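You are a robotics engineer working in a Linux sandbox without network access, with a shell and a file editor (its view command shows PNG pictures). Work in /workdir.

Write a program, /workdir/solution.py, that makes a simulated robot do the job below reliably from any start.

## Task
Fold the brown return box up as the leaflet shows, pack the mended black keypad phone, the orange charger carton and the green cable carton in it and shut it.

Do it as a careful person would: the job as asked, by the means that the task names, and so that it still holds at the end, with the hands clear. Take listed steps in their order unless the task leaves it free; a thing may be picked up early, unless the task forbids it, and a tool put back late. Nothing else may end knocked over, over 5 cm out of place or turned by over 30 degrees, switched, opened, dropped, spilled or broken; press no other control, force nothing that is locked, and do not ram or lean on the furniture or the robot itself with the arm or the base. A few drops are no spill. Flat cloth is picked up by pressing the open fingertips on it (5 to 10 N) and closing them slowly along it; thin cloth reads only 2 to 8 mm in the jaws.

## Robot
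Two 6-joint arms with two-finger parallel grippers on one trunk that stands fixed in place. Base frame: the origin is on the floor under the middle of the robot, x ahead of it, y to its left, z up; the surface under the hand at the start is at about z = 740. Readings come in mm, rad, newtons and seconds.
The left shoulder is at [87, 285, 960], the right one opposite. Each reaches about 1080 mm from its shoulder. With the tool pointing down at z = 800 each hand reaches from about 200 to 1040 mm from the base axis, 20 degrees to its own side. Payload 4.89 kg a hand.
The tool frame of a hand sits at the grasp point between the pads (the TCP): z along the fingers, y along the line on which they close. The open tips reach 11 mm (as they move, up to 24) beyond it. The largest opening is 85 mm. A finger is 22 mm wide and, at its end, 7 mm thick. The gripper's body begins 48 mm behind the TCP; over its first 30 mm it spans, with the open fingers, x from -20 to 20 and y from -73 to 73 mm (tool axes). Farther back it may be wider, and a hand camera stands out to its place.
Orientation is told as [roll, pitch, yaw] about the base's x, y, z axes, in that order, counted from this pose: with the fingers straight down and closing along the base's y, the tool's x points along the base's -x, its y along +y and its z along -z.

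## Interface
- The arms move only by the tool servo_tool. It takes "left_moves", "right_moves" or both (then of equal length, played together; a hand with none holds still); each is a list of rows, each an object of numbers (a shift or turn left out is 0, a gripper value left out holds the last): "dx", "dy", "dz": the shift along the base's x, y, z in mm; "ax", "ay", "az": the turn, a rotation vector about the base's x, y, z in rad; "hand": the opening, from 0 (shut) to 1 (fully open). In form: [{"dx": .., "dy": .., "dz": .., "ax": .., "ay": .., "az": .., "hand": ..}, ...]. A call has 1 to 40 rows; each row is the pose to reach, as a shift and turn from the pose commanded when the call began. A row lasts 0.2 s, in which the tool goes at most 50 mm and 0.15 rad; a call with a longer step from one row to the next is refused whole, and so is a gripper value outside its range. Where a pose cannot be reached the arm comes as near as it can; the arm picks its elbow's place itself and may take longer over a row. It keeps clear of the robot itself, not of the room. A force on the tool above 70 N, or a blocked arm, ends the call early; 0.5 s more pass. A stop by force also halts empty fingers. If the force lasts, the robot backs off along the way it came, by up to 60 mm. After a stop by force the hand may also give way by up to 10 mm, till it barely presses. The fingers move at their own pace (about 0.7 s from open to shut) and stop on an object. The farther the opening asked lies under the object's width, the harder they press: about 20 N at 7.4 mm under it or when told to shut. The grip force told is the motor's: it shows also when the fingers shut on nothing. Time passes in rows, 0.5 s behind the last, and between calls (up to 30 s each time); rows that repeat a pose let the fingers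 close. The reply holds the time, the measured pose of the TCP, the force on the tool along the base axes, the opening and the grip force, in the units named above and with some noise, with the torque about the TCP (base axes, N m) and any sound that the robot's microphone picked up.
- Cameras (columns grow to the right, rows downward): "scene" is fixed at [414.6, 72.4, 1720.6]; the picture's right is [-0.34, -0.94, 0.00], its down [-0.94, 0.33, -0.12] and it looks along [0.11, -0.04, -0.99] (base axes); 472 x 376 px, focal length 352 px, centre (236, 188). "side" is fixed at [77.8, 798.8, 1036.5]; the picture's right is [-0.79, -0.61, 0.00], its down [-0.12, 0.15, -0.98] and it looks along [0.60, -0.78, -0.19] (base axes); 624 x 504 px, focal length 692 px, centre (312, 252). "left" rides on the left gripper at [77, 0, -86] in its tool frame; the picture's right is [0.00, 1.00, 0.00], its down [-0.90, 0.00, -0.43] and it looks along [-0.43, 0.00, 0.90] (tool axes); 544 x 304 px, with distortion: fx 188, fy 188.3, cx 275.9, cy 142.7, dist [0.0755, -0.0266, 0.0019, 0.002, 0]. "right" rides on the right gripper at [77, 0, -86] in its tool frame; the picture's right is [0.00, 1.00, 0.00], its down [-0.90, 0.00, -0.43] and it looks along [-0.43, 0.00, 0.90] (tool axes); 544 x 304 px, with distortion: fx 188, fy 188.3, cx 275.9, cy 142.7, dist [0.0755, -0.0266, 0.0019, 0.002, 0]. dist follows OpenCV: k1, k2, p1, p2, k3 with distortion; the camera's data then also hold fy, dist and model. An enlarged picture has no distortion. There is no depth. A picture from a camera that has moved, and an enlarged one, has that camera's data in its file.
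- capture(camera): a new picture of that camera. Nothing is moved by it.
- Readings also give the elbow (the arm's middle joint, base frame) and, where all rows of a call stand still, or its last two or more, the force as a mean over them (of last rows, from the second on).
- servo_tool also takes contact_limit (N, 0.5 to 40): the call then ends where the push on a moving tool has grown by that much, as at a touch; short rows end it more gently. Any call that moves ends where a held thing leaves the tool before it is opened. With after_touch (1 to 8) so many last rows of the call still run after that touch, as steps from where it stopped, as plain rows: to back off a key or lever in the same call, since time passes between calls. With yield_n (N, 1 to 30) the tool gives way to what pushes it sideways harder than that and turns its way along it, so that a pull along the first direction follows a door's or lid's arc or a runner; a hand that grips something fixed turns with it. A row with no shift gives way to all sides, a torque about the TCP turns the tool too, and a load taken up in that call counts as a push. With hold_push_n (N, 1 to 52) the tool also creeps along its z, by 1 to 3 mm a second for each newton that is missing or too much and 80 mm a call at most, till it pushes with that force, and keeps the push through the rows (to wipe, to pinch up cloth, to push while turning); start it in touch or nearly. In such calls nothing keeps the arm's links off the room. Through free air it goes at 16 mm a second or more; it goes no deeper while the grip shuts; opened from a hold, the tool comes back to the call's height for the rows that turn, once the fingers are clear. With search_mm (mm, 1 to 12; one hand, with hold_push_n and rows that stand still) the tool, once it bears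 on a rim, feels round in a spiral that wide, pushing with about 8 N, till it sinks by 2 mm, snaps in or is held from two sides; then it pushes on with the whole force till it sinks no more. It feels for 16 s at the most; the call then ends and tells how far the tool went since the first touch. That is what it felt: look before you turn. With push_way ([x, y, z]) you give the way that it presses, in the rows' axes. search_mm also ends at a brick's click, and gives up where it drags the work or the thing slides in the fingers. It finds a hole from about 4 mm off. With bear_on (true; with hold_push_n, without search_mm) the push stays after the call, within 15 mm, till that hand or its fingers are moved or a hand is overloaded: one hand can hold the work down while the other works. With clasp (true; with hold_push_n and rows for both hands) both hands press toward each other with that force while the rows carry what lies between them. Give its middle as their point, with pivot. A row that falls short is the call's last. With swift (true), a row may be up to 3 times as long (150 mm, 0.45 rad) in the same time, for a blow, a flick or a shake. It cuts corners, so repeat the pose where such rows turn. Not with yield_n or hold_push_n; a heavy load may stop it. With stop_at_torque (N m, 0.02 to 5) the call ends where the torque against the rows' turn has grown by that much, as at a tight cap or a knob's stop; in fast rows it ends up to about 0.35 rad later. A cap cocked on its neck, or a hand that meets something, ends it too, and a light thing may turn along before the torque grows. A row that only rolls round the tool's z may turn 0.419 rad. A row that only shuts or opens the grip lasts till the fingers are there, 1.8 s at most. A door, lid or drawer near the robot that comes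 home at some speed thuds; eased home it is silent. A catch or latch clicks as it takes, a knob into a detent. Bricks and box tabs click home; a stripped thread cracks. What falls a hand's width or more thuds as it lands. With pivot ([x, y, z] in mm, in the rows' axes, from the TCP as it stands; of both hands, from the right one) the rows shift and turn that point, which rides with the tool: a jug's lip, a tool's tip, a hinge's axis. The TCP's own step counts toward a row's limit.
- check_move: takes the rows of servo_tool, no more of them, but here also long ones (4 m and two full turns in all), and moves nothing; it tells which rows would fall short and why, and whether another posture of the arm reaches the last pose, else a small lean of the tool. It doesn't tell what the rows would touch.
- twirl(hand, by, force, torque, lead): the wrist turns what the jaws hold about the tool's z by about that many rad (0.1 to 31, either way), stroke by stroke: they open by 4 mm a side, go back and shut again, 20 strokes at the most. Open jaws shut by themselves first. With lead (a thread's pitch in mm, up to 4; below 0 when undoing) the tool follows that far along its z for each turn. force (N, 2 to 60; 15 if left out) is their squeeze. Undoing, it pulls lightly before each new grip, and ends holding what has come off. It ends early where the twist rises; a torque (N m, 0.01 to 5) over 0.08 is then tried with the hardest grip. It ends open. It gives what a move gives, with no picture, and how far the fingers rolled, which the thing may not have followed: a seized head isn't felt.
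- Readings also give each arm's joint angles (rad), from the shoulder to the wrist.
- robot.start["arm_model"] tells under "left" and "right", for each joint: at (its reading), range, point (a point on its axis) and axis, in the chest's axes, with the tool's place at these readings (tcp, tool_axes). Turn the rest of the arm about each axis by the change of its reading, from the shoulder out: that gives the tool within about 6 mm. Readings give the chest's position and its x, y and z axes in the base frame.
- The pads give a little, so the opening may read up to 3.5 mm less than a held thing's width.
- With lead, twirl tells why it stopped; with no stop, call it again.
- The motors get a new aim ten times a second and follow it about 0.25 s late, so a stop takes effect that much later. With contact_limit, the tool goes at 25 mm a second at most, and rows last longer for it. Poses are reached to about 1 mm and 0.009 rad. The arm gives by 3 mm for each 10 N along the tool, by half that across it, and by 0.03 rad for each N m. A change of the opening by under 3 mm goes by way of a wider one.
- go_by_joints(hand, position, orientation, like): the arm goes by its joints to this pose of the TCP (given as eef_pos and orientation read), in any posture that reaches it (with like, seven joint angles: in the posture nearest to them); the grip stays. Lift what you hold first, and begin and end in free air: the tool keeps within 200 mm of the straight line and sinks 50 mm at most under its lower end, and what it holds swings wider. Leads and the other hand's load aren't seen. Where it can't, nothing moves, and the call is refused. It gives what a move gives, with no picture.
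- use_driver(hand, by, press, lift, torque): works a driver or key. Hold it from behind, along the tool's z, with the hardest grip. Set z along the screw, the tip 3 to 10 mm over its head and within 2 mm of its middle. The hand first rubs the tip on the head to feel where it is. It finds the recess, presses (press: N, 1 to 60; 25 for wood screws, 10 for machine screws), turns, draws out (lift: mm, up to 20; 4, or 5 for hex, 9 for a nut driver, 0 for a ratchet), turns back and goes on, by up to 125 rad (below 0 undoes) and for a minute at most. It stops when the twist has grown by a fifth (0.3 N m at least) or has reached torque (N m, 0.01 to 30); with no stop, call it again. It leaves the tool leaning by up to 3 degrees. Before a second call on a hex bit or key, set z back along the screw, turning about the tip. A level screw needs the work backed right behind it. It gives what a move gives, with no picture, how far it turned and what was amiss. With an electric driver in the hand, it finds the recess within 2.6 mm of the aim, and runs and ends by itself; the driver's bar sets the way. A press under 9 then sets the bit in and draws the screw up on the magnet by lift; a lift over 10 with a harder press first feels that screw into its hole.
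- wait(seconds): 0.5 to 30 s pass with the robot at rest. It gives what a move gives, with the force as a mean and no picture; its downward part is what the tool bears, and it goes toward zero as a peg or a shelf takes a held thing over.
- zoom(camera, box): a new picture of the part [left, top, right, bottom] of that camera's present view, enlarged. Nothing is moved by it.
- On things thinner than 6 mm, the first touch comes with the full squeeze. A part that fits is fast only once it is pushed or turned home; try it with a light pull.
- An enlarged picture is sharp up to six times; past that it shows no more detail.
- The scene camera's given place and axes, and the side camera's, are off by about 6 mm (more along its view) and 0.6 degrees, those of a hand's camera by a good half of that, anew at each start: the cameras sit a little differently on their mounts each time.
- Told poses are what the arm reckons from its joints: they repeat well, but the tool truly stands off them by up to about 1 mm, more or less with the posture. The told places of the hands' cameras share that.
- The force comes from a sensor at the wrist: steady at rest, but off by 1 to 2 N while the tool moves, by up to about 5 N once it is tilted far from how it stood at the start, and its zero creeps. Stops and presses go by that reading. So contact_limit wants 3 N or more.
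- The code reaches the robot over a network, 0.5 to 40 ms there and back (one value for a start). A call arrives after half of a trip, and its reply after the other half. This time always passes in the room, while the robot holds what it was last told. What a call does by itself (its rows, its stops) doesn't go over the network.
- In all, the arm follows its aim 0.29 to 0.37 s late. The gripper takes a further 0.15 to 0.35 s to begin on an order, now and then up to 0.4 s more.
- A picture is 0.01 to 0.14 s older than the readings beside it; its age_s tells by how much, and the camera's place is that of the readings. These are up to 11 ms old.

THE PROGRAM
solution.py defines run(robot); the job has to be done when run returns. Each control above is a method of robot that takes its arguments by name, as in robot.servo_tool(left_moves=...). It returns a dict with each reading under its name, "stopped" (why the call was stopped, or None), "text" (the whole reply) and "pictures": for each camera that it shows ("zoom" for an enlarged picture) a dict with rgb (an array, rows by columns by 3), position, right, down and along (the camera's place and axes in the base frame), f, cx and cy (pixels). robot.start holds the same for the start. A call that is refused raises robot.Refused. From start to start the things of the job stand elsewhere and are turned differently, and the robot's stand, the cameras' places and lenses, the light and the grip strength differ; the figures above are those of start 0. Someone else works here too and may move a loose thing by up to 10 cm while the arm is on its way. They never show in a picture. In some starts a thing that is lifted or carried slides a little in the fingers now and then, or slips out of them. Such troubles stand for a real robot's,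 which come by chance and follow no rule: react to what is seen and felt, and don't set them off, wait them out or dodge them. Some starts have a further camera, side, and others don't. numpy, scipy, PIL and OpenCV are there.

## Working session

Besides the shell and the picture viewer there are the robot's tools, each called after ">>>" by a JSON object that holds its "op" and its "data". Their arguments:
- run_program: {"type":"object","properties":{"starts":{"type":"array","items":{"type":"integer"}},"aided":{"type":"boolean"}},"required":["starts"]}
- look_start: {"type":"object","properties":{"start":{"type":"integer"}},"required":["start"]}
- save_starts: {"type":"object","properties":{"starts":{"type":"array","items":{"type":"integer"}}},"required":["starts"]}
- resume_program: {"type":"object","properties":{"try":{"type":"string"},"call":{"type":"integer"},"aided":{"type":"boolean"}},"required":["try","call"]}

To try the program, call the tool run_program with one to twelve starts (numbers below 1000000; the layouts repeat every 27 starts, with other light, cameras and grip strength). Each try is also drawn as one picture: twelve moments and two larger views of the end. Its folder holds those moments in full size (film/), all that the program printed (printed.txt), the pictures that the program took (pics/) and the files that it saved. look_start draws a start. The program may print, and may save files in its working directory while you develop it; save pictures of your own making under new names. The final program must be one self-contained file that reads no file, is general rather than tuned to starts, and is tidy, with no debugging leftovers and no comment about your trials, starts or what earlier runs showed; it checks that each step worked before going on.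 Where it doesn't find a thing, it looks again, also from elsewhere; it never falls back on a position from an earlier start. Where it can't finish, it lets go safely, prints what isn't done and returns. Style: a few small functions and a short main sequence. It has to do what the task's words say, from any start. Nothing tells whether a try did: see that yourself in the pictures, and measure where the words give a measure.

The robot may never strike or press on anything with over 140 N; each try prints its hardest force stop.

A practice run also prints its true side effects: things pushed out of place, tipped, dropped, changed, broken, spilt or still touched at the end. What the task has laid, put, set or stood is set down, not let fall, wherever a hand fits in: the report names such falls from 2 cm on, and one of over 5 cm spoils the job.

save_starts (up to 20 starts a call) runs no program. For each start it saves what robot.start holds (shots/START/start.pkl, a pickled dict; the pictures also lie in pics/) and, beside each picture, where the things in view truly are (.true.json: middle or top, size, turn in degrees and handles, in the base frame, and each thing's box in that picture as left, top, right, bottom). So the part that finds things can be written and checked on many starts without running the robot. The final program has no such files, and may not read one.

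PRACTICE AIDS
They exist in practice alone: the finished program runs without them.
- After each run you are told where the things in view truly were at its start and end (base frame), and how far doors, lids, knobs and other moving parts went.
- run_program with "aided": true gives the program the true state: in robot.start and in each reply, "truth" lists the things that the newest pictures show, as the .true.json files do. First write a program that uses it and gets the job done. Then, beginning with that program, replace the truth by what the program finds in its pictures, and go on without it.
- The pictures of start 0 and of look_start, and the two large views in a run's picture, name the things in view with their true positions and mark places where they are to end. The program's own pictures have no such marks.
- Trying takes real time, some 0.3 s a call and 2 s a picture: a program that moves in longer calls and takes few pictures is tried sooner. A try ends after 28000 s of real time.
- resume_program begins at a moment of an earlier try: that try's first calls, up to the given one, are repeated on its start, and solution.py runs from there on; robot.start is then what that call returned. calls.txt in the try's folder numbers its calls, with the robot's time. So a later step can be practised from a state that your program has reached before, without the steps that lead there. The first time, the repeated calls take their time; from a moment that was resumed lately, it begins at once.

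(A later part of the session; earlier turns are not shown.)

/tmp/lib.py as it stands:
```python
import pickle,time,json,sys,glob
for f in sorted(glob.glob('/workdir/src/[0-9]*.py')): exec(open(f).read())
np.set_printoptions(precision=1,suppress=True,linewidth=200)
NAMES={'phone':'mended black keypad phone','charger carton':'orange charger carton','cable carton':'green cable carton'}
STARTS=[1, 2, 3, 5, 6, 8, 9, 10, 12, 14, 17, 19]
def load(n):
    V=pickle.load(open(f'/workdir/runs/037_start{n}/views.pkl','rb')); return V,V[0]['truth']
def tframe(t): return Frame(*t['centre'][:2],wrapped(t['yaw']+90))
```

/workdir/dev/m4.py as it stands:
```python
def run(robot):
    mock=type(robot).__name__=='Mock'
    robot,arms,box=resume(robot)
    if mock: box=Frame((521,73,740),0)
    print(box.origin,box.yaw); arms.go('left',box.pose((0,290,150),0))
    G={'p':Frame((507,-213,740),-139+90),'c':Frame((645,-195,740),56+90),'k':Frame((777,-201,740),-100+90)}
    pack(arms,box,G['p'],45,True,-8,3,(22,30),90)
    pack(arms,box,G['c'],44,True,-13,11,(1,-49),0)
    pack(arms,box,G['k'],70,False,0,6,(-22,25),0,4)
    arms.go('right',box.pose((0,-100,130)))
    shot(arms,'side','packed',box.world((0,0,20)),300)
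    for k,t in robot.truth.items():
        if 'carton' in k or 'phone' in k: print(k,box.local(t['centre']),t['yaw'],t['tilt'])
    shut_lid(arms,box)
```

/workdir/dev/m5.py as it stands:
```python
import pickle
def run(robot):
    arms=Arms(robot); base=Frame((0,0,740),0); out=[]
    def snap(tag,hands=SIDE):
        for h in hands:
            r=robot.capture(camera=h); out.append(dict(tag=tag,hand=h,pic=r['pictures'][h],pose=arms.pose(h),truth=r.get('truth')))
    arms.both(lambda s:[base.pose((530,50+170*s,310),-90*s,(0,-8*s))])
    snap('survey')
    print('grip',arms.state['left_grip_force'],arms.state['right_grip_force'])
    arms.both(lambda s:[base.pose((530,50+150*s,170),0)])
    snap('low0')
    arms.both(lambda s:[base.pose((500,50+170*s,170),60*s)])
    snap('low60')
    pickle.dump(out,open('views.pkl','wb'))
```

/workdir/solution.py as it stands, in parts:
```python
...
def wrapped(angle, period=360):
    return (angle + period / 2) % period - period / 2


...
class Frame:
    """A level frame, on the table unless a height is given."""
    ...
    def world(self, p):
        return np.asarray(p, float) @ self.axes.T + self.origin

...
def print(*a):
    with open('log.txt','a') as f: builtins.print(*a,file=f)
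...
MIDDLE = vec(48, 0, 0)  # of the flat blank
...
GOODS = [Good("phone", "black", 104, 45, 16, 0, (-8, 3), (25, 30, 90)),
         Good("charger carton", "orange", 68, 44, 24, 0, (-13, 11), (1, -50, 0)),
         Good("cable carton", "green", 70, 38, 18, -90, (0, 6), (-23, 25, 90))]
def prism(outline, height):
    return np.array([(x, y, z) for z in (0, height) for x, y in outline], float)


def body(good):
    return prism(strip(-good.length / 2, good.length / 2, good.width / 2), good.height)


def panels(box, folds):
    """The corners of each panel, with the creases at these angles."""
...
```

View /workdir/pics/m.png

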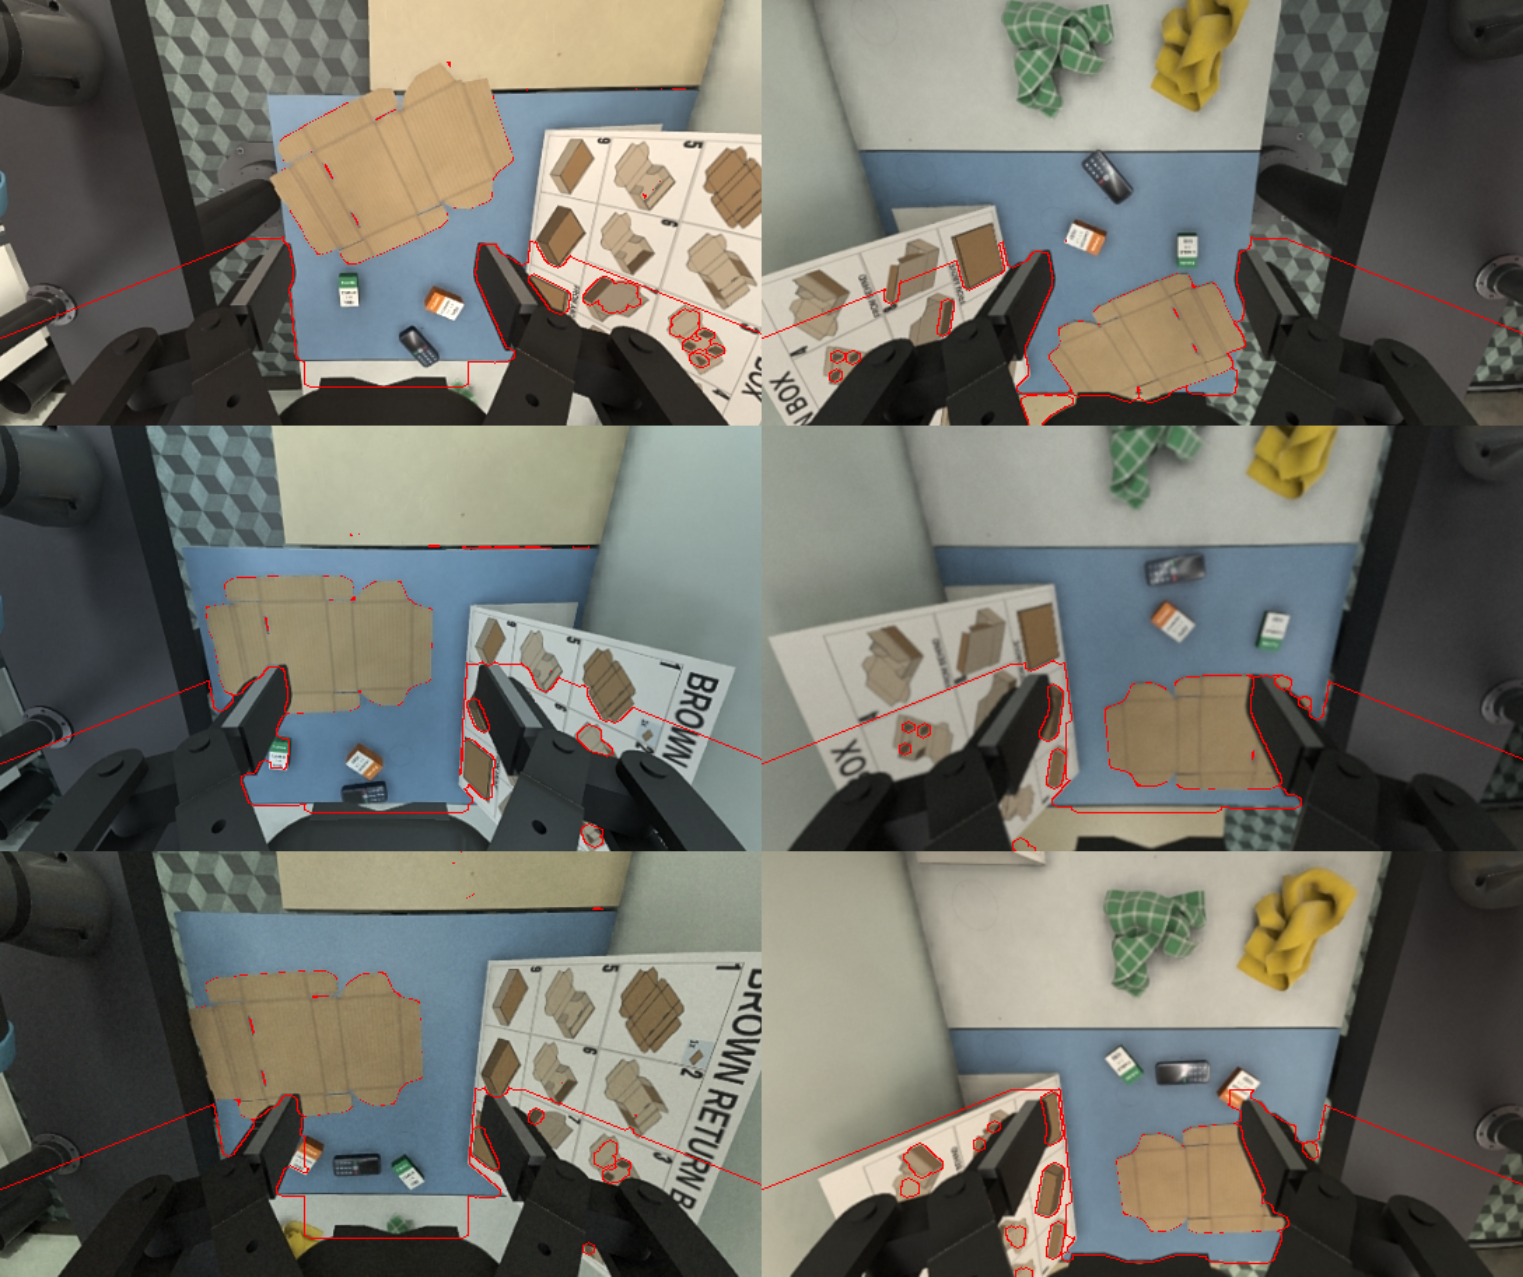

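```bash
cd /workdir; cat > /tmp/lay.py <<'E'
exec(open('/tmp/lib.py').read())
import os
def poly(c): return cv2.convexHull(np.array(c)[:,:2].astype(np.float32))
def dist(a,b):
    A,B=poly(a),poly(b)
    if cv2.intersectConvexConvex(A,B)[0]>0: return -1
    return min(min(-cv2.pointPolygonTest(B,tuple(map(float,p[0])),True) for p in A),min(-cv2.pointPolygonTest(A,tuple(map(float,p[0])),True) for p in B))
for n in range(27):
    f=f'/workdir/shots/{n}/pics/000_scene.true.json'
    if not os.path.exists(f): print(n,'none'); continue
    T={}
    for ff in glob.glob(f'/workdir/shots/{n}/pics/*.true.json'): T.update({t['name']:t for t in json.load(open(ff))['things']})
    box=tframe(T['brown return box']); out=f"{n:2d} box {box.world(MIDDLE)[:2]} {box.yaw:5.0f}"
    G={g.name:tframe(T[NAMES[g.name]]) for g in GOODS if NAMES[g.name] in T}
    for g in GOODS:
        if g.name not in G: continue
        fr=G[g.name]; H=Frame(*fr.origin[:2],wrapped(fr.yaw+g.twist,180)); span=g.length if g.twist else g.width
        F=[H.world(prism([(g.grip[0]+x,s*(min(span+16,85)/2+y)) for x in(-11,11) for y in (0,8)],1)) for s in(1,-1)]
        d=min(dist(f,G[o.name].world(body(o))) for f in F for o in GOODS if o is not g and o.name in G)
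        db=min(dist(f,p) for f in F for p in panels(box,{}))
        out+=f" | {g.name[:5]} {fr.origin[:2]} {d:3.0f} {db:3.0f}"
    print(out,[k for k in T if 'brown return' not in k and k not in NAMES.values() and 'cloth' not in k and k!='inside'])
E
python3 /tmp/lay.py; grep -v '^$' runs/036*/log.txt | cut -c1-200; cat runs/033*/log.txt | cut -c1-170; grep -n "pack(" -r runs/033*/solution.py dev/m4.py dev/m5.py | head
```

```text
 0 box [579.8 176.2]    36 | phone [458. -68.] 141  10 | charg [733.  21.]  76  32 | cable [641. -94.]  65  80 ['teal port panel']
 1 box [541.1 232. ]    26 | phone [ 606. -167.]  64 217 | charg [654. -47.]  48 114 | cable [453. -16.] 117   6 []
 2 box [415.8  70.2]    21 | phone [ 296. -238.] 165  89 | charg [ 500. -204.]  26 105 | cable [ 547. -108.]  37  27 ['box folding leaflet']
 3 box [597.2 110.2]   175 | phone [ 521. -132.]  75  69 | charg [ 641. -160.]  25  95 | cable [ 779. -156.]  93  73 ['small white spray']
 4 box [504.8 133.2]   -13 | phone [ 446. -122.] 102  75 | charg [613. -99.]  96  38 | cable [746. -61.]  53  74 []
 5 box [554.8 -12.8]    36 | phone [ 602. -281.]  73  77 | charg [ 810. -205.]  23 134 | cable [ 723. -203.]  51  74 []
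 6 box [444.5 148.7]     8 | phone [ 396. -107.]  48  61 | charg [502. -75.]  25  44 | cable [602. -83.]  18  79 []
 7 box [488.4  89.4]   -19 | phone [ 348. -105.]  45  45 | charg [657. -86.] 152   6 | cable [ 457. -130.]  55  30 ['box folding leaflet']
 8 box [646.5 -33.9]   -66 | phone [ 471. -195.]  97  48 | charg [ 565. -313.]  61  47 | cable [ 684. -317.]  79  12 []
 9 box [410.  129.7]     2 | phone [ 484. -225.]  24 177 | charg [ 487. -133.]  43  84 | cable [ 303. -111.] 131  43 ['box folding leaflet']
10 box [468.5 188.4]   118 | phone [553. -93.]  31  58 | charg [372. -65.] 105  26 | cable [ 638. -105.]  34  79 []
11 box [593.2 -54.8]   -23 | phone [ 422. -226.] 154  43 | charg [ 609. -283.]  37  29 | cable [ 704. -288.]  17  43 ['small white spray', 'purple wipes packet']
12 box [488.   11.9]   107 | phone [ 696. -201.]  57  42 | charg [ 583. -275.]  90  66 | cable [ 754. -319.]  45 157 ['small white spray']
13 box [583.5  58.3]    -8 | phone [ 438. -165.]  63  85 | charg [ 664. -211.]  50 116 | cable [ 552. -153.]  45  21 []
14 box [446.2 206.8]    54 | phone [ 350. -219.]  50 185 | charg [372. -48.]  74  37 | cable [ 462. -153.]  47 110 []
15 box [589.6 187.6]    14 | phone [510. -92.]  58  72 | charg [632. -80.]  33  90 | cable [745. -60.]  60  97 []
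16 box [445.5 171.3]    55 | phone [ 599. -192.]  70 160 | charg [352. -88.] 156  17 | cable [564. -51.]  83  69 ['box folding leaflet']
17 box [515.9 183. ]  -154 | phone [ 458. -139.]  27 116 | charg [ 546. -104.]  27 122 | cable [667.  -9.]  99  43 ['teal port panel', 'box folding leaflet']
18 box [575.4 156.5]     9 | phone [ 488. -155.]  56 122 | charg [ 597. -165.]  26 152 | cable [ 708. -123.]  43 146 ['small white spray']
19 box [381.9 184.3]     4 | phone [463. -78.]  49  87 | charg [356. -49.]  24  65 | cable [575. -94.]  22 112 ['box folding leaflet', 'small white spray', 'caddy leaflet']
20 box [573.2 241.9]   140 | phone [430.  82.] 115  28 | charg [687. -79.]  88 115 | cable [549. -10.]  73  18 []
21 box [643.8   7.2]    21 | phone [ 586. -218.]  39   5 | charg [ 586. -330.]  26 132 | cable [ 687. -307.]  30 141 []
22 box [490.5 121.7]     8 | phone [ 595. -110.]  36  93 | charg [454. -89.] 121  19 | cable [ 708. -137.]  44 111 []
23 box [475.9 224. ]   154 | phone [421. -78.]  79 123 | charg [ 550. -112.]  49 107 | cable [709.  47.] 140  51 []
24 box [571.8  29.8]    -5 | phone [ 507. -213.]  67  63 | charg [ 645. -195.]  52  46 | cable [ 777. -201.]  41  70 []
25 box [505.8 158.8]    63 | phone [332. -65.] 243  27 | charg [ 630. -115.]  71  73 | cable [653. -10.]  27  34 ['small white spray', 'box folding leaflet']
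26 box [539.9  48.3]    53 | phone [ 356. -176.]  77  72 | charg [ 649. -172.] 105  41 | cable [ 483. -242.]  88  19 ['box folding leaflet', 'small white spray']
[568.  69. 740.] 0.0
#4 t131 press: r e=[ 0.1 -0.4  3. ] F=[2.  1.8 5.6] g=0.0/33N l e=[ 2.9 -0.3 10.2] F=[ 0.7  0.4 23.9] g=0.0/32N | [0. 0.] 0 0 LS=91 RS=91 LFE=93 RFE=93 LBE=90 RBE=87 FW=91 WT=98 IW=38
#6 t134 in: l e=[-2.3 -1.8 14. ] F=[-17.   -0.4  37.8] g=0.0/31N r e=[ 7.7 -0.2  2.1] F=[23.7  3.7 -2.9] g=0.0/31N | [-6. -1.] -3 0 LS=91 RS=91 LFE=90 RFE=90 LBE=90 RBE=87 FW=89 WT=95 IW=65
#7 t135 in -63: l e=[-2.9 -2.1 14.2] F=[-18.8  -1.   37.9] g=0.0/31N r e=[ 7.1 -0.6  3.5] F=[21.4  3.3  0.9] g=0.0/31N | [-7. -1.] -3 0 LS=91 RS=91 LFE=90 RFE=90 LBE=90 RBE=87 FW=89 WT=80 IW=87
#8 t136 in -67: l e=[-3.1 -2.2 14.1] F=[-19.   -1.2  38.4] g=0.0/31N r e=[7.6 0.  3.8] F=[21.9  3.   0.9] g=0.0/31N | [-7. -1.] -4 0 LS=91 RS=91 LFE=90 RFE=90 LBE=90 RBE=87 FW=89 WT=73 IW=99
#9 t137 in -71: l e=[-3.6 -2.5 13.9] F=[-20.7  -2.   39.4] g=0.0/31N r e=[6.5 0.2 3.7] F=[21.1  4.7  1.7] g=0.0/31N | [-7. -2.] -4 0 LS=91 RS=91 LFE=90 RFE=90 LBE=90 RBE=87 FW=90 WT=70 IW=110
#10 t138 in -75: l e=[-4.1 -2.9 13.9] F=[-22.2  -3.1  39.3] g=0.0/31N r e=[9.3 0.3 3.8] F=[30.5  6.5 -0.6] g=0.0/30N | [-8. -2.] -4 0 LS=91 RS=91 LFE=90 RFE=90 LBE=90 RBE=87 FW=90 WT=71 IW=109
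#12 t139 out -69: l e=[-4.3 -2.7 13.9] F=[-20.9  -2.9  38.9] g=0.0/31N r e=[ 3.  -0.1  4.2] F=[11.3  2.2  5. ] g=0.0/31N | [-8. -2.] -5 0 LS=91 RS=91 LFE=90 RFE=90 LBE=90 RBE=87 FW=90 WT=79 IW=101
   SOUND heard: click, click
#13 t140 out -63: l e=[-2.9 -2.6 14. ] F=[-17.8  -2.2  38.3] g=0.0/32N r e=[-0.3 -0.7  1.7] F=[3.1 1.6 1.6] g=0.0/31N | [-7. -2.] -5 0 LS=91 RS=91 LFE=90 RFE=90 LBE=90 RBE=87 FW=90 WT=80 IW=99
#14 t142 out -57: l e=[-1.7 -2.3 13.8] F=[-13.9  -2.   37.2] g=0.0/31N r e=[-0.5 -0.4  0.9] F=[0.6 1.2 0.6] g=0.0/33N | [-5. -1.] -5 0 LS=91 RS=91 LFE=90 RFE=90 LBE=90 RBE=87 FW=90 WT=80 IW=99
#15 t143 out -51: l e=[-1.4 -2.2 13.8] F=[-13.4  -2.3  36.7] g=0.0/32N r e=[-0.5  0.   0.6] F=[0.1 1.3 0.4] g=0.0/33N | [-5. -1.] -5 0 LS=91 RS=91 LFE=90 RFE=90 LBE=90 RBE=87 FW=90 WT=80 IW=99
#16 t144 out -45: l e=[-1.2 -2.2 13.9] F=[-13.2  -2.2  36.1] g=0.0/31N r e=[-0.6  0.1  0.7] F=[0.3 1.2 0.2] g=0.0/33N | [-5. -1.] -5 0 LS=91 RS=91 LFE=90 RFE=90 LBE=90 RBE=87 FW=90 WT=80 IW=99
#17 t146 released: l e=[-0.8 -2.1 14.2] F=[-12.3  -1.9  35.7] g=0.0/31N r e=[-0.5  0.2  0.6] F=[ 0.7  1.4 -0.1] g=0.0/33N | [-5. -1.] -5 0 LS=91 RS=91 LFE=90 RFE=90 LBE=90 RBE=87 FW=90 WT=80 IW=99
#19 t148 top50: r e=[-0.8  0.1  1.3] F=[-2.   2.   3.8] g=0.0/33N | [-4. -1.] -5 0 LS=91 RS=91 LFE=90 RFE=90 LBE=90 RBE=87 FW=90 WT=80 IW=99
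#20 t149 top46: r e=[-0.1 -0.2  4.8] F=[-0.5  1.2 10.6] g=0.0/32N | [-4. -1.] -5 0 LS=91 RS=91 LFE=90 RFE=90 LBE=90 RBE=87 FW=90 WT=81 IW=98
#21 t150 top42: r e=[ 0.2 -0.1  8.2] F=[-1.1  0.4 17.8] g=0.0/33N | [-4. -1.] -5 0 LS=91 RS=91 LFE=90 RFE=90 LBE=90 RBE=87 FW=90 WT=85 IW=94
#22 t150 top39: r e=[ 0.4 -0.2 10.8] F=[-2.6 -0.2 23.8] g=0.0/33N | [-4. -1.] -5 0 LS=91 RS=91 LFE=90 RFE=90 LBE=90 RBE=87 FW=91 WT=88 IW=91
#23 t152 done: r e=[-1.3 -0.6  0.3] F=[0.4 1.3 0.3] g=0.0/34N | [-4. -1.] -5 0 LS=91 RS=91 LFE=90 RFE=90 LBE=90 RBE=87 FW=89 WT=89 IW=90
[521.  73. 740.] -1.0
#7 t290 gripped: r e=[-0.5 -0.2  1.3] F=[0.8 0.2 2.6] g=44.8/40N | [0. 0.] 0 0 LS=90 RS=90 LFE=90 LBE=89 RBE=87 FW=89 WT=87 IW=92 LW=90 RW=92
#10 t296 set down: r e=[-0.2 -0.1  1.3] F=[ 0.6  0.7 -0.3] g=44.8/40N | [0. 0.] 0 0 LS=90 RS=90 LFE=90 LBE=89 RBE=87 FW=89 WT=87 IW=92 BW=7 LID=8 LW=90
#12 t298 let go: r e=[-0.8 -0.5  1.6] F=[ 1.2  0.2 -0.4] g=51.2/0N | [0. 0.] 0 0 LS=90 RS=90 LFE=90 LBE=89 RBE=87 FW=89 WT=87 IW=92 BW=7 LID=8 LW=90
#16 t306 gripped: r e=[-1.  -0.5  0.5] F=[ 0.8  0.2 -0.3] g=44.0/40N | [0. 0.] 0 0 LS=90 RS=90 LFE=90 LBE=89 RBE=87 BW=7 LID=8 FL=59 LW=90 RW=92
#19 t312 set down: r e=[-0.4 -0.8  0.7] F=[ 0.6  0.7 -0.7] g=44.0/40N | [0. 0.] 0 0 LS=90 RS=90 LFE=90 LBE=89 RBE=87 FW=89 WT=87 IW=92 BW=7 LID=8 RW=92
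#21 t314 let go: r e=[-1.1  0.2  0.7] F=[ 1.1  0.1 -0.6] g=50.1/0N | [0. 0.] 0 0 LS=90 RS=90 LFE=90 LBE=89 RBE=87 FW=89 WT=87 IW=92 BW=7 LID=8 RW=92
#25 t321 gripped: r e=[-0.5 -0.2  0.9] F=[0.9 0.1 0.1] g=68.9/39N | [0. 0.] 0 0 LS=90 RS=90 LFE=90 LBE=89 RBE=87 LID=8 FL=59 LW=90 RW=92
#28 t327 set down: r e=[-0.9  0.1  1. ] F=[ 0.8  0.4 -0.2] g=68.9/39N | [0. 0.] 0 0 LS=90 RS=90 LFE=90 LBE=89 RBE=87 FW=89 WT=87 IW=92 BW=7 LID=8 LW=90
#30 t329 let go: r e=[-1.  -0.1  0.3] F=[ 1.2  0.9 -0.7] g=76.4/0N | [0. 0.] 0 0 LS=90 RS=90 LFE=90 LBE=89 RBE=87 FW=89 WT=87 IW=92 BW=7 LID=8 LW=90
mended black keypad phone [22.5 29.4 11. ] 179.0 0
orange charger carton [  0.9 -51.   15. ] 91.0 0
green cable carton [-22.4  24.6  12. ] 179.0 0
#35 t335 ready: l e=[0.5 0.1 5.6] F=[-3.2  1.5 14.4] g=0.0/30N r e=[-0.7  0.4  0.9] F=[ 2.6  2.6 -0.1] g=0.0/33N | [0. 0.] 0 0 LS=90 LFE=90 LBE=89 FW=90 WT=88 IW=92 BW=7 
#36 t338 rising: l e=[0.5 0.1 5.6] F=[-3.   1.7 13.4] g=0.0/30N r e=[-0.8  0.3  0.5] F=[2.2 1.1 0.2] g=0.0/31N | [0. 0.] 0 0 LS=90 LFE=90 LBE=89 RBE=87 FW=90 WT=88 IW=92 
#37 t340 lid45: l e=[0.4 0.1 5.6] F=[-3.8  1.3 14.2] g=0.0/29N r e=[-0.6  0.6  1.3] F=[1.7 1.1 0.9] g=0.0/33N | [0. 0.] 0 0 LS=90 RS=90 LFE=90 LBE=90 FW=90 WT=88 IW=92 LI
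#39 t342 left off: l e=[-0.2  0.  -0.2] F=[-0.6  0.4 -1.3] g=0.0/30N r e=[-1.1  0.6  1.2] F=[1.2 2.3 1.5] g=0.0/33N | [-2. -1.] -1 0 LS=90 RS=90 LBE=90 RBE=90 FW=89 WT=88
#40 t343 lid66: l e=[ 0.3  0.  -0.1] F=[-0.6  0.4 -1.3] g=0.0/30N r e=[-0.4  0.6  1. ] F=[1.1 1.6 1.9] g=0.0/33N | [-3.  -1.1] -2 0 LS=90 RS=90 LBE=90 RBE=90 FW=89 WT=88 
#41 t345 taken over: l e=[0.3 0.5 0.4] F=[-0.8 -0.2 -0.4] g=0.0/30N r e=[-0.4  0.5  0.7] F=[0.8 1.2 0.2] g=0.0/33N | [-3.  -1.1] -2 0 LS=90 RS=90 LBE=90 RBE=90 FW=89 WT=8
#43 t347 backed: l e=[0.2 0.7 0.3] F=[-1.4  0.4 -0.3] g=0.0/29N r e=[-0.7 -0.3  0.7] F=[ 0.7  2.  -0.1] g=0.0/34N | [-3.  -1.1] -2 0 RS=90 LFE=90 LBE=90 RBE=90 FW=89 WT=8
#44 t348 flap bent: l e=[-0.8  0.6  0.3] F=[-4.3  1.6  1.1] g=0.0/31N r e=[-0.2 -0.2  0.9] F=[ 3.4 -0.3  0.2] g=0.0/31N | [-1. -1.] -3 0 LS=90 RS=90 LFE=90 RBE=89 FW=89 W
#46 t350 flap in: l e=[-0.2  0.5  0.2] F=[-3.7  0.5 -0.4] g=0.0/31N r e=[-0.6  0.3  1. ] F=[2.6 0.1 0.8] g=0.0/30N | [-1. -1.] -3 0 LS=90 LFE=90 RBE=89 FW=89 WT=88 IW=92 
#48 t352 released: l e=[0.1 0.6 0.2] F=[-0.6  0.5 -1.1] g=0.0/30N r e=[-0.8  0.4  0.8] F=[0.9 1.5 0.2] g=0.0/32N | [-2. -1.] -3 0 RS=90 LFE=90 RBE=89 FW=89 WT=88 IW=92 BW
#50 t354 pressed: l e=[ 0.3  0.6 -0. ] F=[-1.7  0.4  0.3] g=0.0/30N r e=[-0.4  0.4  0.7] F=[ 0.5  2.  -0.1] g=0.0/33N | [-2. -1.] -3 0 LS=90 LFE=90 RBE=89 FW=89 WT=88 IW=
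#52 t356 left up: l e=[-0.1  0.6 -0.5] F=[-0.5 -0.1 -1.4] g=0.0/30N r e=[-0.4  0.4  0.6] F=[0.3 1.8 0.1] g=0.0/33N | [-2. -1.] -3 0 RS=90 LFE=90 RBE=89 FW=89 WT=88 IW=92 
#53 t358 right up: l e=[-0.1  0.6 -0.7] F=[-1.   0.3 -1.2] g=0.0/30N r e=[-0.5  0.5  0.6] F=[ 1.1  1.7 -0.3] g=0.0/34N | [-2. -1.] -3 0 LS=90 LFE=90 RBE=89 FW=89 WT=88 IW
#57 t370 end: | [-2. -1.] -3 0 LS=90 RS=90 LBE=89 RBE=89 WT=88 IW=92 BW=87 LID=95 FL=85 LW=90 RW=91
runs/033_start24/solution.py:442:def pack(arms, box, thing, width, across, offset, low, spot, place_yaw, slide=0):
runs/033_start24/solution.py:521:    pack(arms,box,G['p'],45,True,-8,3,(22,30),90)
runs/033_start24/solution.py:522:    pack(arms,box,G['c'],44,True,-13,11,(1,-49),0)
runs/033_start24/solution.py:523:    pack(arms,box,G['k'],70,False,0,6,(-22,25),0,4)
dev/m4.py:7:    pack(arms,box,G['p'],45,True,-8,3,(22,30),90)
dev/m4.py:8:    pack(arms,box,G['c'],44,True,-13,11,(1,-49),0)
dev/m4.py:9:    pack(arms,box,G['k'],70,False,0,6,(-22,25),0,4)
```

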